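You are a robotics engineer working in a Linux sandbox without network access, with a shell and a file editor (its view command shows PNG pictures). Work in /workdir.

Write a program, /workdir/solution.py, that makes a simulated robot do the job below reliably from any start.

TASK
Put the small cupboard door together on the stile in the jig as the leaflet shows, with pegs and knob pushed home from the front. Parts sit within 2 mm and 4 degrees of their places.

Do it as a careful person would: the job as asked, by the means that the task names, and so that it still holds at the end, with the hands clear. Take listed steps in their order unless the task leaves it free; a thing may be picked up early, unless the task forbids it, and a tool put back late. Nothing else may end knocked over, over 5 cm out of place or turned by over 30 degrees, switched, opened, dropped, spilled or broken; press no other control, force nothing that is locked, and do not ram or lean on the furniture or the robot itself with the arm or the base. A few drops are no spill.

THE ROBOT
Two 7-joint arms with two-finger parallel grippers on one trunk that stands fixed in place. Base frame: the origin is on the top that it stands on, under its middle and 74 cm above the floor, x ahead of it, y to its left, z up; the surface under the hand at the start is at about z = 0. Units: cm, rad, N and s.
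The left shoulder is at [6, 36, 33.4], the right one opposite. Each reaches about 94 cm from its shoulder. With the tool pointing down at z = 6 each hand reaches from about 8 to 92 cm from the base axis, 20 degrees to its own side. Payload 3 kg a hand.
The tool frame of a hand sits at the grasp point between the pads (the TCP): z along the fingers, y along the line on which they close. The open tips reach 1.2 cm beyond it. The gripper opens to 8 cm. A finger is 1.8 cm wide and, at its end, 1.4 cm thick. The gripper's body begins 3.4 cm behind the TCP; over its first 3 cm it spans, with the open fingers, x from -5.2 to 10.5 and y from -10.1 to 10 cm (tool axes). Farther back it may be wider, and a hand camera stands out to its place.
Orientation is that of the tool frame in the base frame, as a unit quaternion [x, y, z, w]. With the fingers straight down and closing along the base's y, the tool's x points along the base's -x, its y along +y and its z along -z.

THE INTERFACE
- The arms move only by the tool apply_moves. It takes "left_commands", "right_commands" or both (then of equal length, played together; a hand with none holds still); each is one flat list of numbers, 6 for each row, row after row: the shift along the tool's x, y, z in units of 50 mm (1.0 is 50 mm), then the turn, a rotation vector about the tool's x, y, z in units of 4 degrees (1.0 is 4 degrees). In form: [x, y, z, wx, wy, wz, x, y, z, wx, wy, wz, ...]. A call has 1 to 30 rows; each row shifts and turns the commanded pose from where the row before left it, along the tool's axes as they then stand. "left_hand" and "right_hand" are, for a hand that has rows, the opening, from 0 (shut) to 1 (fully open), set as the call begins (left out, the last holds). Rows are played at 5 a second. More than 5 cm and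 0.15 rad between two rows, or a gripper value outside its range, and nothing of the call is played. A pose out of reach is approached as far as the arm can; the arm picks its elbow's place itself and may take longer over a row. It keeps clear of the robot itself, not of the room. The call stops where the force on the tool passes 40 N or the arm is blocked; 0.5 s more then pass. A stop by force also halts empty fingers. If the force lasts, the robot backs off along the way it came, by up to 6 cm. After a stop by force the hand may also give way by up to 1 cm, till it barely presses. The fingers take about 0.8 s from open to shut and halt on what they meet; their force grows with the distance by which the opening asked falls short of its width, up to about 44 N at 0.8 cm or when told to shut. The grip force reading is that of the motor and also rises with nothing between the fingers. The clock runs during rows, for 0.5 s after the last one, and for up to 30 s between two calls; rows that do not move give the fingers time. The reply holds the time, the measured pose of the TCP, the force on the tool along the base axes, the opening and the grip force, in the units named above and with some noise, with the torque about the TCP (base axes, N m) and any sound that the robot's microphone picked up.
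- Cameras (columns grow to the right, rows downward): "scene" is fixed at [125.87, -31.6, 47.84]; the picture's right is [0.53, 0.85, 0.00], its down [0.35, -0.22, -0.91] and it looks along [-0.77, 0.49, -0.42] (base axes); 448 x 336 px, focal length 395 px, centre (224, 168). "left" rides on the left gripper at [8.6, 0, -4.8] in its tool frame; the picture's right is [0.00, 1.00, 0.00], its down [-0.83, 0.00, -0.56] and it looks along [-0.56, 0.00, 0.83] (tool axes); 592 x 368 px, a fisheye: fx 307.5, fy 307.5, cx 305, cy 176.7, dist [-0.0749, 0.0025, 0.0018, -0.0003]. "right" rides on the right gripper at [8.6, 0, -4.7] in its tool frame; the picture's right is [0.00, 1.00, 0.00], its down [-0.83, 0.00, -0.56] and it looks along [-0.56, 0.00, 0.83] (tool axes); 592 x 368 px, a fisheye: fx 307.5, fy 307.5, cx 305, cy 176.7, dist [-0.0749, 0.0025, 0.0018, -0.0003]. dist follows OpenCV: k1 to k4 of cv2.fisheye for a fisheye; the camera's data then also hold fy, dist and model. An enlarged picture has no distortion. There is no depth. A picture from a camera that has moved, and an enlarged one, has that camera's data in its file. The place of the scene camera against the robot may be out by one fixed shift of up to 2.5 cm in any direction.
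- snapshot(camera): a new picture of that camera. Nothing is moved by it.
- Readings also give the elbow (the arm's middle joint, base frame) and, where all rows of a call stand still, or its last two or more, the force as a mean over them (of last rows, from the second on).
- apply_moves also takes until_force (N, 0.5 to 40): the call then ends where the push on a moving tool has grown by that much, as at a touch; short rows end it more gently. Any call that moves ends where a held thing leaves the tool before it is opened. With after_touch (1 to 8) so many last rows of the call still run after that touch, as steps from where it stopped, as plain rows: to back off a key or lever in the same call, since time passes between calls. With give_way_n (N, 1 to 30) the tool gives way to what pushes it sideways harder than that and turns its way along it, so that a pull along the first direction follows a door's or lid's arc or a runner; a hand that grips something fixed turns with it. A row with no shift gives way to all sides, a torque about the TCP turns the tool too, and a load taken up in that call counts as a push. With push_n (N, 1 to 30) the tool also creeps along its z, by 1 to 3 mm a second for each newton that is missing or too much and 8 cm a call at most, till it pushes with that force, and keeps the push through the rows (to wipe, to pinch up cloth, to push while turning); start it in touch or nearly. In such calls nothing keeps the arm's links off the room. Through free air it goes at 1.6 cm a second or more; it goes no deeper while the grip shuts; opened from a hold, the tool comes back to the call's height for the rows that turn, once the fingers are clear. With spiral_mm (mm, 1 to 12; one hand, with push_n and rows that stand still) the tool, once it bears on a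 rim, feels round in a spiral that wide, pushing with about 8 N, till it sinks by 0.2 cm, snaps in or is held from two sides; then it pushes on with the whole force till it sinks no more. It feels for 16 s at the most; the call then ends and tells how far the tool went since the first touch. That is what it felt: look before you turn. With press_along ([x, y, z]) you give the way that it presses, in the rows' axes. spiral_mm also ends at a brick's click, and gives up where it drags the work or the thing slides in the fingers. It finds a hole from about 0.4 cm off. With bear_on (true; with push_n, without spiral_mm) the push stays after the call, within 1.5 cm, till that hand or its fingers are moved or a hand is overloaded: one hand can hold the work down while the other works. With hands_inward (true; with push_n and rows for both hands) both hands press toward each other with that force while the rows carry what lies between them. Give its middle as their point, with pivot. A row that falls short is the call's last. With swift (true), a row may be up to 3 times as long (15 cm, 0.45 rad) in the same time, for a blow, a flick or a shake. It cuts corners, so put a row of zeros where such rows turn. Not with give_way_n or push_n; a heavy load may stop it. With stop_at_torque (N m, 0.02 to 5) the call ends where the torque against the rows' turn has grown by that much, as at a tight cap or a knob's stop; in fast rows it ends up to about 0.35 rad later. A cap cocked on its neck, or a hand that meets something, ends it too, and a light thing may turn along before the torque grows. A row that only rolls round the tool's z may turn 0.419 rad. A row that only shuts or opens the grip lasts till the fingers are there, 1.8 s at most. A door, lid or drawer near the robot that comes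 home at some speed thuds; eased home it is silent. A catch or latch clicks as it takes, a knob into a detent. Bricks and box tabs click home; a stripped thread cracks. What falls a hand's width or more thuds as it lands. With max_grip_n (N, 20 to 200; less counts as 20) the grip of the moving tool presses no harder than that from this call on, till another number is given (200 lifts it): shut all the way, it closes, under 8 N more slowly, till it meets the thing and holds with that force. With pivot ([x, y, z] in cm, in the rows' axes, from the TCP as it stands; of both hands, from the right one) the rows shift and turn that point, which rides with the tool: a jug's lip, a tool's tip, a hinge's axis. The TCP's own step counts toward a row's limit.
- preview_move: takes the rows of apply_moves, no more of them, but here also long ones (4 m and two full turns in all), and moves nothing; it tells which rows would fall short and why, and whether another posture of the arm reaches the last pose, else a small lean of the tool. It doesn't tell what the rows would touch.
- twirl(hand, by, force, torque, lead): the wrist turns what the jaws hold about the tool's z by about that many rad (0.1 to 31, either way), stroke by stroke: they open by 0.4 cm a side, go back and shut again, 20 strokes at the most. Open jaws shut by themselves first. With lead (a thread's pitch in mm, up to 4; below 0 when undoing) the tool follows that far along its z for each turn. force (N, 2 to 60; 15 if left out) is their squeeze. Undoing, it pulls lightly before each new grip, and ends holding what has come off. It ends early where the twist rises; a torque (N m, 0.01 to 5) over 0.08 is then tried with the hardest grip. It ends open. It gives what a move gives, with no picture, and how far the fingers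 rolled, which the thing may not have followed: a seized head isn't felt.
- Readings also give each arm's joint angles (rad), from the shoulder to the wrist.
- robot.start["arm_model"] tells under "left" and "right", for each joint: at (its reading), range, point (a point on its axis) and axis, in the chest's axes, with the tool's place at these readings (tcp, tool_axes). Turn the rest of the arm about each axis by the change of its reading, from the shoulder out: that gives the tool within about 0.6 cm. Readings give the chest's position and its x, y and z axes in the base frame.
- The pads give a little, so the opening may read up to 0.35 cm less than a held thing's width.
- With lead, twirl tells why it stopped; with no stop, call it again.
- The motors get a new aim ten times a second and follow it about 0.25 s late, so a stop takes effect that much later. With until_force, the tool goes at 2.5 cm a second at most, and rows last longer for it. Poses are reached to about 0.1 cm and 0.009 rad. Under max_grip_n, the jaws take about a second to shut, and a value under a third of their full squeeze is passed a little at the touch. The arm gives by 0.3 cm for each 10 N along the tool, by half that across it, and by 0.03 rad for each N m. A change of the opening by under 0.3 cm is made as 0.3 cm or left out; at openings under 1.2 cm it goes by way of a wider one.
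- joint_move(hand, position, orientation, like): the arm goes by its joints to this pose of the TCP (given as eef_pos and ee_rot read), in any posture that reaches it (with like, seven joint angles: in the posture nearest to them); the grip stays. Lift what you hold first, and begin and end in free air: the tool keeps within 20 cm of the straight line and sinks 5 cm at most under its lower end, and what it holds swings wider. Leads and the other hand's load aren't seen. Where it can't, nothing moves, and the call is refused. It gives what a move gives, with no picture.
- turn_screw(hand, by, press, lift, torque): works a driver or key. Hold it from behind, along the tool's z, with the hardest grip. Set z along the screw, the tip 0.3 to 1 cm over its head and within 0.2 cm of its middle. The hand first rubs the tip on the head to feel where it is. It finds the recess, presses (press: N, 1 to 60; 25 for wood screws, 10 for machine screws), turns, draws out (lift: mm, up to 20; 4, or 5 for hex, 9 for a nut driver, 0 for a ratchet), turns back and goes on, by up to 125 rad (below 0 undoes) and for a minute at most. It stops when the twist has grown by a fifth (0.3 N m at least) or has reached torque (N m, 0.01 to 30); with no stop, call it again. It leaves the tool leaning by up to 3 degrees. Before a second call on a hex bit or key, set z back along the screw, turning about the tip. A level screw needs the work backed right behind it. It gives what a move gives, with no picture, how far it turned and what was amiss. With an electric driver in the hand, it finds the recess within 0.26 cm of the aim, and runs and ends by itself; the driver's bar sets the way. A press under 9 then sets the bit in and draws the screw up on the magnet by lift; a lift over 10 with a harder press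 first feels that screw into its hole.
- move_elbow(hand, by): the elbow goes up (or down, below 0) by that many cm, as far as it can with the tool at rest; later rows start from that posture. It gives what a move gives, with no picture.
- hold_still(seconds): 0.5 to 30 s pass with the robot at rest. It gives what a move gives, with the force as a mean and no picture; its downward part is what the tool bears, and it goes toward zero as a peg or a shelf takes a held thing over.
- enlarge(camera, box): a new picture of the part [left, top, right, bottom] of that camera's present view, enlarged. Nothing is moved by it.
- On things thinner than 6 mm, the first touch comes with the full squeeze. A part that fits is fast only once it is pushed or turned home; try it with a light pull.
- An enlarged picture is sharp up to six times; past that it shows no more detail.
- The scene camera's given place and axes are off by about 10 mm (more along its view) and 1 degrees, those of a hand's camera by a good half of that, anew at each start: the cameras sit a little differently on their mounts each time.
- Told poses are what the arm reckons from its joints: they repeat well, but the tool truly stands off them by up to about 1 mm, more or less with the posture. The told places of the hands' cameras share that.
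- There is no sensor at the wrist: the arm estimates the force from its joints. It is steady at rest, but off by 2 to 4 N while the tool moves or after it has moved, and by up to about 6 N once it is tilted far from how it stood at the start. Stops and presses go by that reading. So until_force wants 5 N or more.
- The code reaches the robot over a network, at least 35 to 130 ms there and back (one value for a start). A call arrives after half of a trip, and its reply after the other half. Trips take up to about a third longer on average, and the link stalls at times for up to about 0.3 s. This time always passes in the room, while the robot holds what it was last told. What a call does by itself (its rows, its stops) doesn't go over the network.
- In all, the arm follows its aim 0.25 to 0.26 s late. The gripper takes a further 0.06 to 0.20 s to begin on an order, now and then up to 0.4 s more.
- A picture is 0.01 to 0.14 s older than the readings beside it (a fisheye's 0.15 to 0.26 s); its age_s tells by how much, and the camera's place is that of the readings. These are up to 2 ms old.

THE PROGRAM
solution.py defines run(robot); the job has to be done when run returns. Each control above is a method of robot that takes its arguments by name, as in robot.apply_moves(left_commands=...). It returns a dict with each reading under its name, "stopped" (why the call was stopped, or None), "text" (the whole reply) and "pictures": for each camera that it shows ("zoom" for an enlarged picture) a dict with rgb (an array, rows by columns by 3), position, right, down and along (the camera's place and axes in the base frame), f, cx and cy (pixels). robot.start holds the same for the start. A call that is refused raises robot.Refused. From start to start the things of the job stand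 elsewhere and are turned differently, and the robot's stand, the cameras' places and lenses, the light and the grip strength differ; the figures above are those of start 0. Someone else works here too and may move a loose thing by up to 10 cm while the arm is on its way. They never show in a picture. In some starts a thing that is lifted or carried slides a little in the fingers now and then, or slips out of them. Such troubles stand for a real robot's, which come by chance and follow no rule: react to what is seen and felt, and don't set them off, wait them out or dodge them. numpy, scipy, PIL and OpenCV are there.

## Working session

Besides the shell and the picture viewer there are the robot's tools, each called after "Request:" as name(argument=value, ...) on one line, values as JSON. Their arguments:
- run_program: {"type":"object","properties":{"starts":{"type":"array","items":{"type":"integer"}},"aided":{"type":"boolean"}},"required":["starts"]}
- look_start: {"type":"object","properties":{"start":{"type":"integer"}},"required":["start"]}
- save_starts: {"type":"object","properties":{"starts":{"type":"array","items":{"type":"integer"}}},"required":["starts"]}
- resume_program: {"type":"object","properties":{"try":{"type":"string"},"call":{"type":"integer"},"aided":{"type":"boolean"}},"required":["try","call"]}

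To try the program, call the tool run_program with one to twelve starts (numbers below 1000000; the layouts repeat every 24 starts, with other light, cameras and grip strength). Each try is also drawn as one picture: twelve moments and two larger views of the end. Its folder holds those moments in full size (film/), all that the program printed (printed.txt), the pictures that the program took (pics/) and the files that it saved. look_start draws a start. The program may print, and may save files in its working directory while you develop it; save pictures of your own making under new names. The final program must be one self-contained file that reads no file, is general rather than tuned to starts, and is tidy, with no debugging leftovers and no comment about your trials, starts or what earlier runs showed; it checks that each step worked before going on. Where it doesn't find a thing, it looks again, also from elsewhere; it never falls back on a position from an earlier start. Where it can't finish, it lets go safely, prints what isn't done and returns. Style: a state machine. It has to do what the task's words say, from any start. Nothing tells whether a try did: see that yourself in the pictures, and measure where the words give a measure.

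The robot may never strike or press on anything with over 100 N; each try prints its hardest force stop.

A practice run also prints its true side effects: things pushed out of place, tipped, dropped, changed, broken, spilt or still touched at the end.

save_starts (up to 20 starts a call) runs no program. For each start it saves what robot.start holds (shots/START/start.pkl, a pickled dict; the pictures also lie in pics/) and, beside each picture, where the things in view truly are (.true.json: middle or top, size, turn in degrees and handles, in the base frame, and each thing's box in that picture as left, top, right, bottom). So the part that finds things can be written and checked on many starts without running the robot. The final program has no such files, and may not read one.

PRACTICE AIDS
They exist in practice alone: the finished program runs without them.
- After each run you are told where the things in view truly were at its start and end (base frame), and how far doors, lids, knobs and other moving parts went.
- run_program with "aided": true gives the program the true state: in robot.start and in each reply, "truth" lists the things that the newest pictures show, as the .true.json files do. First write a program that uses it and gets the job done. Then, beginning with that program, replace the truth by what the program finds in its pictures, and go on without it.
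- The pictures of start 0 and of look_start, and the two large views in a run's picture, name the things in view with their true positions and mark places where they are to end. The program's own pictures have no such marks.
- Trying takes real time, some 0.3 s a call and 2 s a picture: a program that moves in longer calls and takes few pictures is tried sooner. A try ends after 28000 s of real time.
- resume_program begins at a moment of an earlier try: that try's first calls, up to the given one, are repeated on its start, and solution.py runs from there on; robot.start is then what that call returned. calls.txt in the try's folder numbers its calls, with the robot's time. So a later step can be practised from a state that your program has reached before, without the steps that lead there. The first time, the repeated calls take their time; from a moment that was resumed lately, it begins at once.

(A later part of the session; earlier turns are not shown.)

```bash
cd /workdir && cat src/g_grips.py
```

```text
# ----------------------------------------------------------------------------
# Ways to hold each kind of part, and the choice among them
# ----------------------------------------------------------------------------
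TIP = 1.2      # how far the fingertips reach beyond the tool's origin
SURE, FAIR, ROUGH = range(3)


class Grips:
    """Tool poses in a part's frame that close on one width, each with a cost.

    Only sure grips serve to put a part in. Fair ones, being shallow or skewed, serve to lay it elsewhere
    or to hand it over, and rough ones to get a fallen pin out into the open.
    """

    def __init__(self, shape, width, rows, grade=SURE):
        held = np.array([row[0] @ flip for row in rows for flip in (np.eye(4), turn(Z, math.pi))])
        costs = np.repeat([row[1] for row in rows], 2)
        keep = HAND.gaps(held, shape.boxes) > 0.25
        self.width, self.grade, self.tools, self.costs = width, grade, held[keep], costs[keep]


def pinch(closing, angle, at):
    """The tool at a point, closing along one axis and turned about it from pointing down."""
    return shift(*at) @ turn(closing, angle) @ frame(-Z, closing, (0, 0, 0))


def rail_grips():
    wide, flat, skewed, tenon = [], [], [], []
    for angle in np.arange(0, 360, 15) * DEG:
        side = np.sign(round(math.sin(angle), 3))
        for z, back in itertools.product((-3.8, -2, 0, 2, 3.8), (0, 0.45, 0.7) if side else (0,)):
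            cost = 0.5 * back + 0.03 * z * z
            wide.append((pinch(X, angle, (0, -side * back, z)), cost))
            flat.append((pinch(Y, angle, (side * 1.4 * back, 0, z)), cost))
    for side, roll in itertools.product((-1, 1), np.array([-24, -16, -11, -6, 0, 6, 11, 16, 24]) * DEG):
        for rows, closing, up, top, half, spots, bites in (
                (skewed, X, Y, 1.0, 1.6, (-3.8, -2, 0, 2, 3.8), (0.5, 0.75, 1.1)),
                (skewed, Y, X, 1.6, 1.0, (-3.8, -2, 0, 2, 3.8), (0.6, 1.1)),
                (tenon, X, Y, 0.4, 1.0, (-6.0, 6.0), (0.5, 0.75))):
            for z, bite in itertools.product(spots, bites):
                height = top - bite + TIP * math.cos(roll) - half * math.sin(abs(roll))
                taken = turn(Z, roll) @ frame(-side * up, closing, (0, 0, 0))
                rows.append((moved(taken, side * height * up + z * Z), 0.03 * z * z + 4 * abs(roll) + 2 / bite, 2 * half))
    return [Grips(RAIL, 3.2, wide), Grips(RAIL, 2.0, flat)] + [
        Grips(RAIL, width, [row[:2] for row in skewed + tenon if row[2] == width], FAIR) for width in (2.0, 3.2)]


def overhand(closing, up, spots, tilts, beyond):
    """Grips on either face across up, whose foremost corner reaches so far beyond the part's middle."""
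    rows = []
    for side, spot, tilt in grid((-1, 1), spots, np.array(tilts) * DEG):
        height = TIP * math.cos(tilt) + 0.9 * abs(math.sin(tilt)) - beyond
        taken = turn(closing, tilt) @ frame(-side * up, closing, (0, 0, 0))
        rows.append((moved(taken, side * height * up + spot * np.cross(closing, up)), 2 + abs(tilt) + 0.2 * abs(spot)))
    return rows


def panel_grips():
    def rows(turns, heights):
        return [(turn(Y, a * DEG) @ pinch(Y, angle, (x, 0, z)), abs(angle) + 0.4 * abs(x) + z - heights[0])
                for a, x, z, angle in grid(turns, (-1, 0, 1), heights, np.arange(-30, 31, 10) * DEG)]

    return [Grips(PANEL, 1.3, rows((0, 180), (3, 3.6))), Grips(PANEL, 1.3, rows((90, 270), (2, 2.6)), FAIR),
            Grips(PANEL, 7.9, overhand(X, Y, (-3.5, -2, 2, 3.5), (-30, -15, 0, 15, 30), 0.4), FAIR)]


def stile_grips():
    spots, tilts = (-12, -9, -6, 6, 9, 12), range(-60, 61, 20)
    return [Grips(KNOB_STILE, 2.0, [(pinch(Y, math.pi + a, (x, 0, -0.4)), abs(a) + 0.2 * abs(x))
                                    for x, a in grid((-3, 0, 3), np.arange(-30, 31, 15) * DEG)]),
            Grips(KNOB_STILE, 2.0, overhand(Y, Z, spots, tilts, 0.6), FAIR),
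            Grips(KNOB_STILE, 3.2, overhand(Z, Y, spots, tilts, 0.65), FAIR)]


def edgewise(tilt):
    """The tool leaning toward +y, with the fingers' foremost edge along x through the origin."""
    return pinch(X, tilt, (0, -0.9 * math.cos(tilt) - TIP * math.sin(tilt), TIP * math.cos(tilt) - 0.9 * math.sin(tilt)))


def pin_grips(shape, width, middle, slope):
    """In a sure grip the fingers' foremost edge stays behind the shoulder, a little beyond the axis.

    The slope is that of the pin's axis where it lies on a flat top.
    """
    behind = [(turn(Y, roll) @ shift(0, middle, -max(0.15, 0.45 - 1.4 * tilt)) @ edgewise(tilt), 0.0)
              for roll, tilt in grid(range(0, 360, 15), (0, 10, 20, 30, 35, 40, 50, 60)) * DEG]
    head = shape.edges[:, 0, 1].min()
    across = [(pinch(X, 0, (0, head + 0.7 + y, TIP - 0.22)), 1 + abs(y)) for y in (-0.75, 0, 0.7)]
    endwise = [(shift(y=SHANK) @ turn(X, droop) @ pinch(Y, 0, (x, (head - SHANK) / 2, TIP - 0.33 + 0.8 * droop)), 2 + abs(x))
               for x, droop in grid((-0.5, 0, 0.5), (0, 0.23))]

    def skewed(closing, up, at, skews, beyond):
        rows = overhand(closing, up, (-0.5, 0, 0.5), (-50, -30, 0, 30, 50), beyond)
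        return [(at @ turn(up, skew * DEG) @ tool, cost + (up is Z) * abs(skew) / 20)
                for skew in skews for tool, cost in rows[len(rows) // 2:]]

    lying = skewed(X, Z, shift(y=head + 0.7) @ turn(X, slope), range(-45, 46, 15), 0.45)
    standing = skewed(X, Y, shift(y=head + 0.7), range(0, 180, 15), 0.45)
    lengthwise = skewed(Y, Z, shift(y=(head + SHANK) / 2) @ turn(X, slope), range(-30, 31, 15), 0.45)
    return [Grips(shape, width, behind), Grips(shape, width, across, FAIR), Grips(shape, SHANK - head, endwise, FAIR),
            Grips(shape, width, lying + standing, ROUGH), Grips(shape, SHANK - head, lengthwise, ROUGH)]


class Part(Body):
    """A loose part of the door."""

    KINDS = {"stile": (KNOB_STILE, stile_grips()), "panel": (PANEL, panel_grips()), "rail": (RAIL, rail_grips()),
             "knob": (KNOB, pin_grips(KNOB, 2.2, -0.5, 0.23)), "peg": (PEG, pin_grips(PEG, 1.3, 0.0, 0.0))}

    def __init__(self, kind, place, base=None):
        shape, self.grips = self.KINDS[kind]
        super().__init__(kind, shape, place, base)
        self.slot, self.rest = None, place     # its slot in the door, and where on the board it was last at rest
        self.grooves = np.zeros(2)            # evidence of a groove on a rail's -x and +x side
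        self.moves = 0                        # how often it has been laid elsewhere
        self.failures = []                    # the arms and tool poses with which it could not be taken

    @property
    def is_pin(self):
        return self.kind in ("peg", "knob")

    @property
    def bottom(self):
        """The height of its lowest corner."""
        boxes = self.boxes
        return (boxes.poses[:, 2, 3] - (np.abs(boxes.poses[:, 2, :3]) * boxes.halves).sum(axis=1)).min()

    def mistrust(self, arm, tools):
        """A cost for grips that are like those that failed."""
        return sum((used is arm) * (0.4 + 1.5 * (norm(tools[:, :3, :3] - tool[:3, :3], axis=(1, 2)) < 0.3))
                   for used, tool in self.failures)


BACK = 7.0     # how far behind a grip the hand starts and ends
LIFT = 6.0     # how far a part is lifted
Hold = collections.namedtuple("Hold", "cost width gap tool sure")
Plan = collections.namedtuple("Plan", "cost arm hold target q_pick q_place")


def room_along(shell, tools, obstacles, *paths):
    """The least clearance of the shell at the poses and on straight paths from them."""
    room = shell.gaps(tools, obstacles)
    for path, share in itertools.product(paths, (0.2, 0.5, 1.0)):
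        live = room > -0.4
        poses = tools[live].copy()
        poses[:, :3, 3] += share * np.broadcast_to(path, (len(tools), 3))[live]
        room[live] = np.minimum(room[live], shell.gaps(poses, obstacles))
    return room


def postures_along(rig, arm, tools, paths, obstacles):
    """For each tool pose, the posture at the end of its first path and how awkward it is (inf if out of reach)."""
    q, cost = rig.reachable(arm, tools, Boxes(), obstacles, 0.0, 6)
    cost += 0.05 * norm(q - arm.q, axis=1)
    for path in paths[::-1]:
        goals = tools.copy()
        goals[:, :3, 3] += path
        outer, ok = arm.chain.solve(goals, q, 12)
        ok &= (arm.chain.room(outer) > 0.12) & (outer[:, 3] > 0.55)
        cost[~(ok & (rig.clearance(arm, outer, Boxes(), obstacles) > 0))] = np.inf
    return outer, cost


def straddling(width):
    """Tool poses, against the grip, by which the fingers get round a part that is nearly as wide as they open.

    One finger comes down beside the part and nudges it along, while the other swings down behind it.
    """
    tip = shift(0, -4, TIP)
    steps = ((-0.5, -0.2), (0.2, -0.2), (0.7, 0)) if width > 7.5 else ((0, 0),)
    return [shift(y=along) @ tip @ turn(X, lean) @ inv(tip) for along, lean in steps]


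def holds_for(rig, part, worst):
    """The ways, down to the worst grade, to take the part where it lies; none if another part lies on it."""
    holds, obstacles = [], rig.all_but(part)
    others = boxes_of([b for b in rig.bodies if isinstance(b, Part) and b is not part])
    if room_along(part.shape.boxes, moved(part.pose, 0.5 * Z)[None], others, LIFT * Z)[0] < -0.3:
        return holds
    for grips in part.grips:
        left = np.full(len(grips.costs), grips.grade <= worst)
        for spare, extra in ((2.2, 0), (1.4, 0.3), (0.8, 0.8)):
            gap = min(8.0, grips.width + spare)
            picks = part.pose @ grips.tools[left]
            shell = sum(((HAND.grown(0.25) + fingers(gap)).at(m) for m in straddling(grips.width)[::2]), Boxes())
            room = room_along(shell, picks, obstacles, -BACK * picks[:, :3, 2], LIFT * Z)
            room[fingers(grips.width + spare).gaps(grips.tools[left], part.shape.boxes) < 0.15] = 0
            for k, free in zip(np.nonzero(left)[0], room):
                if free > 0.12:
                    cost = grips.costs[k] + extra + 1.5 * max(0.4 - free, 0)
                    holds.append(Hold(cost, grips.width, gap, grips.tools[k], grips.grade == SURE))
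                    left[k] = False
    return holds


def choose(rig, part, targets, arrival, liking=None, worst=SURE):
    """The best plan that takes the part to one of the target poses, the last stretch being arrival; or None.

    liking gives a further cost from the tool poses and the targets.
    """
    obstacles, held = rig.all_but(part), part.base in rig.arms
    holds = [part.base.hold._replace(tool=inv(part.place))] if held else holds_for(rig, part, worst)
    if not holds or not len(targets):
        return None
    h, t = grid(range(len(holds)), range(len(targets))).astype(int).T
    targets = np.asarray(targets)
    picks = (part.pose @ np.array([hold.tool for hold in holds]))[h]
    places = targets[t] @ np.array([hold.tool for hold in holds])[h]
    widths, costs = np.array([(hold.width, hold.cost) for hold in holds])[h].T
    costs += liking(places, targets[t]) if liking else 0
    for width in set(widths):
        live = (widths == width) & (places[:, 2, 2] < 0.3) & np.isfinite(costs)
        room = room_along(HAND.grown(0.25) + fingers(width + 0.9), places[live], obstacles,
                          -BACK * places[live, :3, 2], -arrival)
        costs[live] += np.where(room > 0.05, 1.5 * np.maximum(0.4 - room, 0), np.inf)
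    order = [k for k in np.argsort(costs) if np.isfinite(costs[k]) and places[k, 2, 2] < 0.3]
    best = None
    for first in range(0, min(len(order), 600), 50):
        batch = order[first:first + 50]
        if best and costs[batch[0]] + 0.8 > best.cost:
            break
        for arm in [part.base] if held else rig.arms:
            q_pick, one = np.tile(arm.q, (len(batch), 1)), 0
            if not held:
                q_pick, one = postures_along(rig, arm, picks[batch], [-BACK * picks[batch, :3, 2], LIFT * Z], obstacles)
                one += part.mistrust(arm, inv(part.pose) @ picks[batch])
            q_place, two = postures_along(rig, arm, places[batch], [-arrival, -BACK * places[batch, :3, 2]], obstacles)
            total = costs[batch] + one + two + 0.1 * norm(q_pick - q_place, axis=1)
            k = total.argmin()
            if total[k] < (best.cost if best else np.inf):
                best = Plan(total[k], arm, holds[h[batch[k]]], targets[t[batch[k]]], q_pick[k], q_place[k])
    return best


MEETING = (52, 0, 40)


def relay_room(part, given):
    """For each of the part's sure grips, how far it keeps from a hand that holds the part at the given pose."""
    grips, hand = part.grips[0], HAND + fingers(8.0) + fingers(4.0)
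    hand = sum((hand.at(given @ shift(z=-share * BACK)) for share in (0, 0.5, 1)), Boxes())
    return room_along(HAND + fingers(grips.width + 2.2), grips.tools, hand, -BACK * grips.tools[:, :3, 2])


def choose_lift(rig, part):
    """A plan, with no target, to lift the part anyhow so that the other hand can take it over; or None."""
    def liking(tools, targets):
        room = np.array([relay_room(part, given).max() for given in inv(targets) @ tools])
        return np.where(room > 0.8, -0.5 * np.minimum(room, 3), np.inf)

    plan = choose(rig, part, [moved(part.pose, LIFT * Z)], -Z, liking, FAIR)
    return plan and plan._replace(target=None)


def choose_relay(rig, giver):
    """A plan for the other hand to take the held part over in the air, with a sure grip; or None.

    Its target is where the part is held out, and q_place the posture that holds it there.
    """
    part, taker = giver.load, rig.other(giver)
    grips, given, obstacles = part.grips[0], inv(part.place), rig.all_but(part)
    room = relay_room(part, given)
    costs, plans = grips.costs - 0.7 * np.minimum(room, 3.5), []
    poses = shift(*MEETING) @ twist(np.pad(Rotation.random(1500, 2).as_rotvec(), ((0, 0), (3, 0))))
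    for k in [k for k in np.argsort(costs) if room[k] > 0.8][:6]:
        gives, takes = poses @ given, poses @ grips.tools[k]
        ease = np.minimum(*(tools[:, :3, 2] @ unit([0.4, -np.sign(arm.chain.points[0, 1]), -0.6])
                            for arm, tools in ((giver, gives), (taker, takes))))
        best = np.argsort(-ease)[:40]
        q_give, one = postures_along(rig, giver, gives[best], [-BACK * gives[best, :3, 2]], obstacles)
        q_give, _ = giver.chain.solve(gives[best], q_give)
        q_take, two = postures_along(rig, taker, takes[best], [-BACK * takes[best, :3, 2]], obstacles)
        for n in np.argsort(one + two)[:8]:
            if (np.isfinite(one[n] + two[n]) and rig.clearance(giver, q_give[n], rig.shell(giver), obstacles)[0] > 2
                    and rig.clearance(taker, q_take[n], HAND, giver.limbs(q_give[n]))[0] > 2):
                hold = Hold(0, grips.width, grips.width + 2.2, grips.tools[k], True)
                plans.append(Plan(costs[k] + one[n] + two[n], taker, hold, poses[best[n]], q_take[n], q_give[n]))
    return min(plans, key=lambda plan: plan.cost, default=None)


def free_spots(rig, board, rail):
    """Poses of a rail lying flat on the board with room for a leaning hand, the roomiest and nearest first."""
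    obstacles = rig.all_but(rail)
    obstacles = obstacles.only(obstacles.poses[:, 2, 3] + obstacles.halves[:, 2] > DECK + 0.5)
    places = grid(np.arange(-33, 22, 1.5), np.arange(-14, 15, 2), np.arange(0, 180, 15) * DEG)
    spots = board.pose @ on_table(places) @ shift(z=DECK + 1) @ turn(X, 90 * DEG)
    spots = spots[(RAIL.boxes.gaps(spots, obstacles) > 1.2) & (norm(spots[:, :3, 3] - rail.middle, axis=1) > 3)]
    ends = np.stack([carry(inv(board.pose), (spots @ shift(z=z))[:, :3, 3]) for z in (-3, 3)])
    spots = spots[(np.abs(ends[..., :2]) < [34, 15.5]).all(axis=(0, 2))]
    room = np.zeros(len(spots))
    for grip in (pinch(X, -60 * DEG, (0, 0.7, 0)), pinch(X, -120 * DEG, (0, 0.7, 0)) @ turn(Z, math.pi)):
        room += np.clip((HAND + fingers(5.4)).gaps(spots @ grip, obstacles), -0.2, 1.0)
    order = np.argsort(0.02 * norm(spots[:, :3, 3] - rail.middle, axis=1) - room)
    chosen = []
    for spot in spots[order[room[order] > 0.3]]:
        if len(chosen) < 8 and all(norm(spot[:3, 3] - c[:3, 3]) > 5 or abs(spot[:3, 2] @ c[:3, 2]) < 0.8 for c in chosen):
            chosen.append(spot)
    return chosen


def open_spots(board, pin):
    """Poses over the bare board, before the jig, from which a pin that is let go comes to lie on its side."""
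    head = shift(y=-0.7 - pin.shape.edges[:, 0, 1].min())
    spots = [board.pose @ shift(x, -9, DECK + 1.6) @ turn(Z, heading * DEG) @ turn(X, pitch * DEG) @ turn(Y, roll * DEG) @ head
             for x, heading, pitch, roll in grid((-5, 5), range(0, 360, 90), (0, 30), range(0, 360, 45))]
    return [spot for spot in spots if norm(spot[:3, 3] - pin.middle) > 3]


Slide = collections.namedtuple("Slide", "cost arm tool way path q")
STATIONS = np.arange(1, 23) * 1.5     # lengths along the path of a pushed part
STAND_OFF = 0.6                       # how far behind the part the fingers come down


def pushed_paths(reach, size):
    """Paths, a bend and then a line, on which a part keeps flat against a narrow pusher: (paths, stations, 4, 4).

    The push goes along y, on a face that lies so far behind the middle; size is the distance of the part's corners.
    """
    lead = 0.65 * size ** 2 / reach
    sharpness, total, far = grid((1, 0.3), np.arange(-45, 46, 7.5) * DEG, STATIONS).T
    bend = sharpness * min(2.1 / size ** 2, 0.45 / lead)
    angle = np.minimum(bend * far, np.abs(total))
    line = far - angle / bend
    aside, ahead = (1 - np.cos(angle)) / bend + line * np.sin(angle), np.sin(angle) / bend + line * np.cos(angle)
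    steps = on_table(np.column_stack([-np.sign(total) * aside, ahead, np.sign(total) * angle]))
    return (shift(y=lead) @ steps @ shift(y=-lead)).reshape(-1, len(STATIONS), 4, 4)


def pushers(edge):
    """Tool poses, with costs, in which the shut fingers reach a little below an edge and push it along y."""
    for heading, tilt, lean in grid(range(0, 360, 90), (0, 8, 16), (0, -12, 12)) * DEG:
        tool = turn(X, -tilt) @ turn(Y, lean) @ turn(Z, heading) @ frame(-Z, Y, (0, 0, 0))
        tips = carry(tool, grid(both(0.9), both(1.4), [TIP]))
        yield moved(tool, edge - (tips[:, 0].mean(), tips[:, 1].max(), tips[:, 2].min() + 0.45)), 2 * (tilt + abs(lean))


def choose_slide(rig, board, part):
    """A plan to push a lying part from behind, with the shut fingers, to where it can be taken; or None.

    Tool, way and path are given in the frame of the part as it lies.
    """
    obstacles, start, boxes, shell = rig.all_but(part), levelled(part.pose), part.shape.boxes, HAND + fingers(0)
    halves = np.abs(part.shape.edges[:12, 0]).max(axis=0)
    level, length = np.abs(start[2, :3]).argmax(), halves.argmax()
    if abs(part.pose[2, level]) < 0.98 or level == length or part.bottom > DECK + 0.6:
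        return None
    half, up, lengthwise = halves[level], np.sign(start[2, level]) * np.eye(3)[level], np.eye(3)[length]
    across = np.cross(up, lengthwise)
    walls = obstacles.only(obstacles.poses[:, 2, 3] + obstacles.halves[:, 2] > start[2, 3] - half + 0.5)
    hand = HAND + fingers(2 * halves @ np.abs(across) + 2.2)
    grips = [frame(-up, side * across, (1.45 - half) * up + spot * halves[length] * lengthwise)
             for side in (-1, 1) for spot in (-0.5, 0, 0.5)]

    def borne(poses):
        spots = [(poses @ shift(*s * lengthwise))[:, :3, 3] for s in (-2.5, 2.5)]
        ground = [35, 17] if start[2, 3] - half > DECK / 2 else [50, 34]
        return np.minimum(ground - np.abs(carry(inv(board.pose), spots)[..., :2]), 1.5).min(axis=(0, 2))

    free, firm, offers = boxes.gaps(start[None], walls)[0], borne(start[None])[0], []
    for way in (lengthwise, -lengthwise, across, -across):
        behind, reach = frame(up, way, (0, 0, 0)), halves @ np.abs(way)
        paths = behind @ pushed_paths(reach, norm(halves * (1 - np.abs(up)))) @ inv(behind)
        poses, far = start @ paths.reshape(-1, 4, 4), np.tile(STATIONS, len(paths))
        gaps = np.minimum.accumulate(boxes.gaps(poses, walls).reshape(len(paths), -1), axis=1).ravel()
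        clear = (gaps > min(0, free - 0.1)) & (borne(poses) > min(1.0, firm - 0.1))
        room = np.sum([np.clip(hand.gaps(poses @ grip, walls), 0, 0.6) for grip in grips], axis=0)
        costs = 0.1 * far + 2 * norm(rotvec(inv(start) @ poses), axis=1) - 4 * np.minimum(gaps - 0.6, 0) - room
        costs[room < 1.1] = np.inf
        for tool, cost in pushers(np.array([0, -reach, half])):
            tool, live = behind @ tool, clear.copy()
            first = start @ moved(tool, -STAND_OFF * way)
            if room_along(shell, first[None], obstacles, -BACK * first[:3, 2])[0] > 0.3:
                live[live] = shell.gaps(poses[live] @ tool, obstacles) > 0.3
                live = np.logical_and.accumulate(live.reshape(len(paths), -1), axis=1)
                totals = np.where(live, costs.reshape(live.shape) + cost, np.inf)
                offers += [(row.min(), tool, way, path[:row.argmin() + 1]) for row, path in zip(totals, paths)]
    plans = []
    for cost, tool, way, path in sorted(offers, key=lambda offer: offer[0])[:60]:
        if cost + 0.8 >= min((plan.cost for plan in plans), default=np.inf):
            break
        first = start @ moved(tool, -STAND_OFF * way)
        for arm in rig.arms:
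            q, awkward = postures_along(rig, arm, first[None], [-BACK * first[:3, 2]], obstacles)
            along, ok = arm.chain.solve(start @ path @ tool, np.repeat(q, len(path), axis=0), 20)
            ok &= (arm.chain.room(along) > 0.12) & (rig.clearance(arm, along, Boxes(), obstacles) > 0)
            if np.isfinite(awkward[0]) and ok.all():
                plans.append(Slide(cost + awkward[0], arm, tool, way, path, q[0]))
    return min(plans, key=lambda plan: plan.cost, default=None)
```

```bash
cd /workdir && sed -n 38,160p src/a_geom.py; cat src/b_shapes.py src/c_models.py
```

```text
def twist(v):
    """Pose from three shifts and a rotation vector, or poses from rows of them."""
    v = np.array(v, float)
    m = np.tile(np.eye(4), v.shape[:-1] + (1, 1))
    m[..., :3, :3], m[..., :3, 3] = Rotation.from_rotvec(v[..., 3:]).as_matrix(), v[..., :3]
    return m


def rotvec(m):
    return Rotation.from_matrix(m[..., :3, :3]).as_rotvec()


def untwist(m):
    return np.concatenate([m[:3, 3], rotvec(m)])


def moved(m, by):
    out = m.copy()
    out[:3, 3] += by
    return out


def carry(m, points):
    return np.asarray(points, float) @ m[:3, :3].T + m[:3, 3]


def unit(v):
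    v = np.asarray(v, float)
    return v / np.maximum(norm(v, axis=-1, keepdims=True), 1e-12)


def grid(*axes):
    return np.array(list(itertools.product(*axes)), float)


CORNERS = grid((-1, 1), (-1, 1), (-1, 1))


def frame(z, y, pos):
    """Pose with the given z axis and a y axis as near to y as may be."""
    z = unit(z)
    y = unit(y - z * np.dot(y, z))
    return pose(np.column_stack([np.cross(y, z), y, z]), pos)


def apart(a, b):
    d = untwist(inv(a) @ b)
    return norm(d[:3]), norm(d[3:])


def between(a, b, s):
    rot = a[:3, :3] @ Rotation.from_rotvec(s * rotvec(inv(a) @ b)).as_matrix()
    return pose(rot, a[:3, 3] + s * (b[:3, 3] - a[:3, 3]))


class Chain:
    """Kinematics of one arm, for many postures at once."""

    def __init__(self, model, chest):
        self.at = np.array(model["at"])
        self.low, self.high = np.array(model["range"]).T
        self.points = carry(chest, model["point"])
        self.axes = unit(np.array(model["axis"]) @ chest[:3, :3].T)
        rot = Rotation.from_matrix(np.array(model["tool_axes"]).T).as_matrix()
        self.tool = chest @ pose(rot, model["tcp"])
        self.skew = np.array([np.cross(np.eye(3), a) for a in self.axes])

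    def links(self, q):
        """How each link has moved from the model's posture: (n, 7, 4, 4)."""
        d = np.atleast_2d(q) - self.at
        out = np.zeros((len(d), 7, 4, 4))
        out[:, :, 3, 3] = 1
        rot = (np.eye(3) + np.sin(d)[..., None, None] * self.skew
               + (1 - np.cos(d))[..., None, None] * (self.skew @ self.skew))
        out[:, :, :3, :3] = rot
        out[:, :, :3, 3] = self.points - np.einsum("njab,jb->nja", rot, self.points)
        for j in range(1, 7):
            out[:, j] = out[:, j - 1] @ out[:, j]
        return out

    def forward(self, q):
        return self.links(q)[:, 6] @ self.tool

    def jacobian(self, q):
        links = self.links(q)
        tool = links[:, 6] @ self.tool
        axes = np.einsum("njab,jb->nja", links[..., :3, :3], self.axes)
        points = np.einsum("njab,jb->nja", links[..., :3, :3], self.points) + links[..., :3, 3]
        slide = np.cross(axes, tool[:, None, :3, 3] - points) / 30
        return tool, np.concatenate([slide, axes], axis=2).transpose(0, 2, 1)

    def solve(self, goals, seeds, steps=40, centre=0.0):
        """Postures for the goals from the seeds, and which of them arrived."""
        q = np.array(seeds, float).reshape(-1, 7)
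        goals = np.broadcast_to(goals, (len(q), 4, 4))
        low, high = self.low + 0.04, self.high - 0.04
        for step in range(steps + 1):
            tool, jac = self.jacobian(q)
            err = np.concatenate([(goals[:, :3, 3] - tool[:, :3, 3]) / 30,
                                  rotvec(goals[:, :3, :3] @ tool[:, :3, :3].transpose(0, 2, 1))], axis=1)
            size = norm(err, axis=1)
            if step == steps or (size.max() < 2e-4 and not centre):
                break
            free = np.clip(np.minimum(q - low, high - q) / 0.15, 0.05, 1)
            weighted = jac * free[:, None, :]
            square = weighted @ jac.transpose(0, 2, 1) + (1e-4 + 0.05 * size ** 2)[:, None, None] * np.eye(6)
            wish = np.zeros_like(q)
            if centre and step < steps - 6:
                wish = centre * (np.exp((self.low - q) / 0.35) - np.exp((q - self.high) / 0.35))
                err = err - np.einsum("nab,nb->na", jac, wish)
            dq = wish + np.einsum("nab,na->nb", weighted, np.linalg.solve(square, err[..., None])[..., 0])
            dq *= np.minimum(1, 0.6 / np.maximum(np.abs(dq).max(axis=1), 1e-9))[:, None]
            q = np.clip(q + dq, low, high)
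        return q, size < 2e-3

    def room(self, q):
        """Distance of the nearest joint from its limit."""
        return np.minimum(q - self.low, self.high - q).min(axis=-1)


# ----------------------------------------------------------------------------
# Shapes: boxes (for hiding and for clearance) and edges (for fitting)
# ----------------------------------------------------------------------------
class Boxes:
    """A set of oriented boxes."""

    def __init__(self, poses=(), halves=()):
        self.poses = np.array(poses, float).reshape(-1, 4, 4)
        self.halves = np.array(halves, float).reshape(-1, 3)

    @staticmethod
    def span(x, y, z):
        low, high = np.sort(np.array([x, y, z], float), axis=1).T
        return Boxes([shift(*(low + high) / 2)], [(high - low) / 2])

    def __add__(self, other):
        return Boxes(np.concatenate([self.poses, other.poses]), np.concatenate([self.halves, other.halves]))

    def __len__(self):
        return len(self.halves)

    def at(self, m):
        return Boxes(m @ self.poses, self.halves)

    def grown(self, by):
        return Boxes(self.poses, np.maximum(self.halves + by, 0.01))

    def only(self, which):
        return Boxes(self.poses[which], self.halves[which])

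    def local(self, points):
        """The points in each box's frame: (boxes, points, 3)."""
        return (points[None] - self.poses[:, None, :3, 3]) @ self.poses[:, :3, :3]

    def distances(self, points):
        """Signed distance of each point from each box: (boxes, points)."""
        d = np.abs(self.local(points)) - self.halves[:, None]
        return norm(np.maximum(d, 0), axis=2) + np.minimum(d.max(axis=2), 0)

    def hide(self, eye, points):
        """Which of the points lie behind a box, seen from the eye."""
        hidden = np.zeros(len(points), bool)
        for m, half in zip(self.poses, self.halves):
            start = (eye - m[:3, 3]) @ m[:3, :3]
            way = (points - eye) @ m[:3, :3]
            way[np.abs(way) < 1e-9] = 1e-9
            middle, width = -start / way, half / np.abs(way)
            enter, leave = (middle - width).max(axis=1), (middle + width).min(axis=1)
            hidden |= (enter < leave) & (enter < 1) & (leave > 0)
        return hidden

    def gaps(self, places, others):
        """For each place of this set, a lower bound of its distance from the nearest of the other boxes."""
        batches = np.array_split(places, 1 + len(places) // 150)
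        return np.concatenate([self.gap_table(some, others).min(axis=1, initial=5.0) for some in batches])

    def gap_table(self, places, others):
        """A lower bound, up to 5, of the distance of this set at each place from each of the other boxes."""
        mine = places[:, None] @ self.poses[None]
        best = np.full((len(places), len(others)), 5.0)
        if not len(others) or not len(self) or not len(places):
            return best
        near = others.distances(mine[..., :3, 3].reshape(-1, 3)).reshape(len(others), len(places), -1)
        o, n, k = np.nonzero(near - norm(self.halves, axis=1) < 3)
        back = others.poses[o, :3, :3].transpose(0, 2, 1)
        rot = back @ mine[n, k, :3, :3]
        t = np.einsum("nab,nb->na", back, mine[n, k, :3, 3] - others.poses[o, :3, 3])
        a, b, size = others.halves[o], self.halves[k], np.abs(rot)
        gap = np.maximum((np.abs(t) - a - np.einsum("nab,nb->na", size, b)).max(axis=1),
                         (np.abs(np.einsum("nab,na->nb", rot, t)) - b
                          - np.einsum("nab,na->nb", size, a)).max(axis=1))
        for i, j in itertools.product(range(3), range(3)):
            i1, i2, j1, j2 = (i + 1) % 3, (i + 2) % 3, (j + 1) % 3, (j + 2) % 3
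            length = np.hypot(rot[:, i1, j], rot[:, i2, j])
            across = (np.abs(t[:, i2] * rot[:, i1, j] - t[:, i1] * rot[:, i2, j])
                      - a[:, i1] * size[:, i2, j] - a[:, i2] * size[:, i1, j]
                      - b[:, j1] * size[:, i, j2] - b[:, j2] * size[:, i, j1])
            gap = np.where(length > 0.05, np.maximum(gap, across / np.maximum(length, 0.05)), gap)
        np.minimum.at(best, (n, o), gap)
        return best


class Shape:
    """The boxes that fill a thing, and its edges.

    An edge is its two ends, the normals of its two faces and, where the thing stands out
    by its colour, the way toward the warmer side.
    """

    def __init__(self):
        self.boxes = Boxes()
        self.edges = np.zeros((0, 5, 3))
        self.smooth = np.zeros(0, bool)

    def edge(self, a, b, one, two, smooth=False, warm=(0, 0, 0)):
        self.edges = np.concatenate([self.edges, [[a, b, unit(one), unit(two), unit(warm)]]])
        self.smooth = np.append(self.smooth, smooth)

    def place(self, m):
        self.boxes = self.boxes.at(m)
        self.edges = self.edges @ m[:3, :3].T
        self.edges[:, :2] += m[:3, 3]

    def block(self, x, y, z, skip=None, tone=0, solid=True):
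        """A box with its twelve edges, less those round the face whose normal is skip."""
        box = Boxes.span(x, y, z)
        if solid:
            self.boxes += box
        middle, half = box.poses[0, :3, 3], box.halves[0]
        for k, s, t in itertools.product(range(3), (-1, 1), (-1, 1)):
            along, one, two = np.eye(3)[k], s * np.eye(3)[(k + 1) % 3], t * np.eye(3)[(k + 2) % 3]
            if skip is None or max(one @ skip, two @ skip) < 0.5:
                self.edge(middle + (one + two - along) * half, middle + (one + two + along) * half,
                          one, two, warm=-tone * (one + two))

    def mark(self, corners, normal):
        """The closed outline of an opening in a face."""
        for a, b in zip(corners, np.roll(corners, -1, axis=0)):
            self.edge(a, b, normal, normal)

    def hole(self, middle, normal, radius):
        one = unit(np.cross(normal, X))
        angles = np.arange(20)[:, None] * math.pi / 10
        ring = np.cos(angles) * one + np.sin(angles) * np.cross(normal, one)
        self.mark(np.array(middle) + 1.008 * radius * ring, normal)

    def loft(self, rings, smooth=False, ends=(True, True), tone=0):
        """The skin over rings of corners that follow one another along an axis."""
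        rings = np.array(rings, float)
        axis = unit(rings[-1].mean(axis=0) - rings[0].mean(axis=0))
        after = np.roll(rings, -1, axis=1)
        faces = unit(np.cross(after[:-1] - rings[:-1], rings[1:] - rings[:-1]))
        outward = rings[0, 0] + after[0, 0] + rings[1, 0] + after[1, 0] - 2 * (rings[0] + rings[1]).mean(axis=0)
        faces *= np.sign(faces[0, 0] @ outward)
        count = rings.shape[1]
        for r, k in itertools.product(range(len(rings)), range(count)):
            first, last = r == 0, r == len(rings) - 1
            if not last:
                one, two = faces[r, k - 1], faces[r, k]
                self.edge(rings[r, k], rings[r + 1, k], one, two, smooth, -tone * (one + two))
            if (ends[0] or not first) and (ends[1] or not last):
                one, two = -axis if first else faces[r - 1, k], axis if last else faces[r, k]
                self.edge(rings[r, k], after[r, k], one, two, smooth, -tone * (one + two))

    @functools.lru_cache
    def probes(self, depth, count):
        """Points that lie so deep under the skin (outside, if below 0), the most spread out first."""
        rng = np.random.default_rng(0)
        corners = np.concatenate([carry(m, CORNERS * h) for m, h in zip(self.boxes.poses, self.boxes.halves)])
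        cloud = rng.uniform(corners.min(axis=0) - 1, corners.max(axis=0) + 1, (30000, 3))
        cloud = cloud[np.abs(self.boxes.distances(cloud).min(axis=0) + depth) < 0.06]
        far, chosen = norm(cloud - cloud.mean(axis=0), axis=1) + 100, []
        for _ in range(count):
            chosen.append(cloud[far.argmax()])
            far = np.minimum(far, norm(cloud - chosen[-1], axis=1))
        return np.array(chosen)

    def turned(self, profile):
        """A lathe-turned thing along y, from pairs of y and radius."""
        angles = np.arange(36) * math.pi / 18
        self.loft([np.column_stack([r * np.cos(angles), np.full(36, y), r * np.sin(angles)])
                   for y, r in profile], smooth=True, tone=1)
        for (y0, r0), (y1, r1) in zip(profile, profile[1:]):
            if abs(y1 - y0) > 0.1:
                r = min(r0, r1)
                for k in range(4):
                    slab = Boxes.span((-0.92 * r, 0.92 * r), (y0, y1), (-0.38 * r, 0.38 * r))
                    self.boxes += slab.at(turn(Y, k * math.pi / 4))


def oblong(x, y, z):
    return np.array([[x[0], y[0], z], [x[1], y[0], z], [x[1], y[1], z], [x[0], y[1], z]], float)


def both(half, middle=0.0):
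    return middle - half, middle + half


class Body:
    """A shape at a pose in the base frame, or riding on another body."""

    def __init__(self, kind, shape, place, base=None):
        self.kind, self.shape, self.base, self.place = kind, shape, base, place

    @property
    def pose(self):
        return self.place if self.base is None else self.base.pose @ self.place

    @pose.setter
    def pose(self, m):
        self.place = m if self.base is None else inv(self.base.pose) @ m

    def ride(self, base):
        m = self.pose
        self.base = base
        self.pose = m

    def lineage(self):
        return [self] + (self.base.lineage() if self.base else [])

    @property
    def boxes(self):
        return self.shape.boxes.at(self.pose)

    @property
    def middle(self):
        return self.pose[:3, 3]


def boxes_of(bodies):
    return sum((b.boxes for b in bodies), Boxes())


# ----------------------------------------------------------------------------
# The things of the job. Board frame: x along the stiles, y from the door's
# front to its back, z up from the table.
# ----------------------------------------------------------------------------
DECK = 1.4                                   # top of the board
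HINGE_AT = shift(0, 5, 6)                    # the hinge stile in the board frame
JOINTS = (-10.0, 0.0, 10.0)                  # mortises along a stile
SOCKETS = [(-25.0, y) for y in (-10.0, -1.0, 8.0)]
SOCKET_TOP = 4.0
PANEL_RACKS = [(25.0, 4.0), (25.0, 11.5)]
PEG_CRADLES = [(x, -11.5) for x in (18.5, 23.0, 27.5, 32.0)]
KNOB_CRADLE = (25.0, -4.5)
CRADLE_TOP = 3.2
SHANK = 1.9                                  # length of a peg's or the knob's shank
GROOVE = 0.32                                # half the width of a groove
HOLE = 0.3                                   # from a stile's middle to its holes
RACKS = {"stile": [shift(0, -11, 3) @ turn(X, math.pi)], "panel": [shift(x, y, 6.45) for x, y in PANEL_RACKS],
         "peg": [shift(x, y, CRADLE_TOP) for x, y in PEG_CRADLES], "knob": [shift(*KNOB_CRADLE, CRADLE_TOP)]}
LEAFLET_SLOPE = shift(0, 0, 0.15) @ turn(X, 60.5 * DEG)


def stile_shape(holes, foot=-1.6):
    """Mortises and groove toward +z."""
    s = Shape()
    s.block(both(13), both(1), (foot, 1.6), tone=1)
    s.boxes = (Boxes.span(both(13), both(1), (foot, 1.0)) + Boxes.span(both(13), (-1, -0.42), (foot, 1.6))
               + Boxes.span(both(13), (0.42, 1), (foot, 1.6)))
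    side = [(-11.04, 0.42), (-8.96, 0.42), (-8.96, GROOVE), (-1.04, GROOVE), (-1.04, 0.42)]
    side += [(-x, y) for x, y in side[::-1]]
    s.mark([(x, y, 1.6) for x, y in side] + [(x, -y, 1.6) for x, y in side[::-1]], Z)
    for face in (-1, 1):
        for x in (-11.04, -8.96, -1.04, 1.04, 8.96, 11.04):
            s.edge((x, face * GROOVE, 1.6), (x, face * GROOVE, 1.0), -face * Y, -face * Y)
        for x in holes:
            s.hole((x, face, HOLE), face * Y, 0.33 if x else 0.38)
    return s


def rail_shape(grooves=()):
    """Length along z, width along x, with grooves on the named sides."""
    s = Shape()
    s.block(both(1.6), both(1), both(4.5), tone=1)
    for end in (-1, 1):
        s.boxes += Boxes.span(both(1), both(0.4), (4.4 * end, 6.8 * end))
        s.loft([oblong(both(1), both(0.4), 4.5 * end), oblong(both(1), both(0.4), 6.75 * end),
                oblong(both(0.85), both(0.25), 6.9 * end)], ends=(False, True), tone=1)
        for face in (-1, 1):
            s.hole((0, 0.4 * face, (6.1 - HOLE) * end), face * Y, 0.335)
    for side, y in itertools.product(grooves, both(GROOVE)):
        s.edge((1.6 * side, y, -4.5), (1.6 * side, y, 4.5), side * X, side * X)
        for end in (-1, 1):
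            s.edge((1.6 * side, y, 4.5 * end), (side, y, 4.5 * end), end * Z, end * Z)
    return s


def panel_shape():
    """Height along z, width along x, a raised field on both faces."""
    s = Shape()
    s.block(both(3.92), both(0.25), both(5.05), tone=1)
    s.boxes += Boxes.span(both(2.25), both(0.65), both(3.4)) + Boxes.span(both(2.65), both(0.45), both(3.8))
    return s


def pin_shape(head, radius):
    """The shank along +y from the shoulder at the origin."""
    s = Shape()
    s.turned(head + [(0, radius), (SHANK - 0.15, radius), (SHANK, radius - 0.15)])
    return s


def board_shape():
    s = Shape()
    s.boxes += Boxes.span(both(35), both(17), (0, DECK))
    for a, b in zip(oblong(both(35), both(17), DECK), np.roll(oblong(both(35), both(17), DECK), -1, axis=0)):
        s.edge(a, b, Z, Z, warm=np.cross(b - a, Z))
    s.block(both(14), (2.8, 7.2), (DECK, 5.2), skip=-Z)
    s.block(both(14), (6.03, 7.2), (5.2, 7.2), skip=-Z)
    for x, y in SOCKETS:
        s.block(both(2.4, x), both(1.6, y), (DECK, SOCKET_TOP), skip=-Z)
        s.mark(oblong(both(1.05, x), both(0.44, y), SOCKET_TOP), Z)
    for (x, y), side in itertools.product(PANEL_RACKS, (-1, 1)):
        s.block((x + 3.03 * side, x + 4.83 * side), both(1.1, y), (DECK, 3.9), skip=-Z, solid=False)
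        for inner, across in ((4.0, both(1.1, y)), (3.03, (y - 1.1, y - 0.3)), (3.03, (y + 0.3, y + 1.1))):
            s.boxes += Boxes.span((x + inner * side, x + 4.83 * side), across, (DECK, 3.9))
    for (x, y), side in itertools.product(PEG_CRADLES + [KNOB_CRADLE], (-1, 1)):
        s.block((x + 0.33 * side, x + 0.8 * side), (y + 0.4, y + 1.7), (DECK, CRADLE_TOP), skip=-Z)
    for x, y in PEG_CRADLES:
        s.boxes += Boxes.span(both(0.25, x), (y - 0.9, y - 0.3), (DECK, 2.55))
    s.boxes += Boxes.span(both(0.25, KNOB_CRADLE[0]), both(0.3, KNOB_CRADLE[1] - 1.65), (DECK, 2.1))
    return s


def leaflet_shape():
    """The sheet rises from its front edge, at the origin, toward +y."""
    s = Shape()
    s.mark(oblong(both(21), (0, 29.7), 0), Z)
    s.boxes += Boxes.span(both(21), (0, 30.3), (-0.5, 0))
    s.place(LEAFLET_SLOPE)
    for y in (3, 7, 11, 15):
        s.boxes += Boxes.span(both(21), (y, 19.3), (0, 1.7 * y))
    return s


BOARD, LEAFLET = board_shape(), leaflet_shape()
HINGE_STILE, KNOB_STILE = stile_shape(JOINTS[::2], foot=-0.8), stile_shape(JOINTS)
RAIL, END_RAIL, MIDDLE_RAIL, PANEL = rail_shape(), rail_shape([1]), rail_shape([-1, 1]), panel_shape()
PEG = pin_shape([(-1.2, 0.45), (-0.95, 0.65), (0, 0.65)], 0.3)
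KNOB = pin_shape([(-2.4, 0.58), (-2.0, 1.1), (-1.3, 1.1), (-0.7, 0.55), (-0.15, 0.8), (0, 0.8)], 0.35)

# The hand in its tool frame: body, flange, wrist knob, counter box, camera and its stalk.
HAND = (Boxes.span(both(2.1), (-10.2, 10.2), (-11, -3.4)) + Boxes.span(both(3.1), both(6), (-11.5, -7))
        + Boxes.span(both(4.2), both(4.2), (-17, -11.3)) + Boxes.span((-5.2, -2), both(1.8), (-8.5, -4.5))
        + Boxes.span((0, 9), both(2.4), (-16, -11.5)).at(turn(Z, 225 * DEG))
        + Boxes.span(both(1.6), both(1.6), both(1.4)).at(shift(9.6, 0, -7) @ turn(Y, -34 * DEG))
        + Boxes.span((2, 9), both(0.6), (-10, -7)))
CAMERA_MOUNT = frame(np.array([-0.562, 0, 0.827]), np.array([-0.827, 0, -0.562]), (8.6, 0, -4.75))


def fingers(gap):
    boxes = Boxes()
    for side in (-1, 1):
        boxes += Boxes.span(both(0.9), (side * gap / 2, side * (gap / 2 + 1.4)), (-1.0, 1.2))
        boxes += Boxes.span(both(1.0), (side * (gap / 2 + 0.6), side * (gap / 2 + 2.0)), (-1.9, -0.9))
        boxes += Boxes.span(both(1.1), (side * (gap / 2 + 1.1), side * (gap / 2 + 2.65)), (-3.5, -1.9))
    return boxes
```

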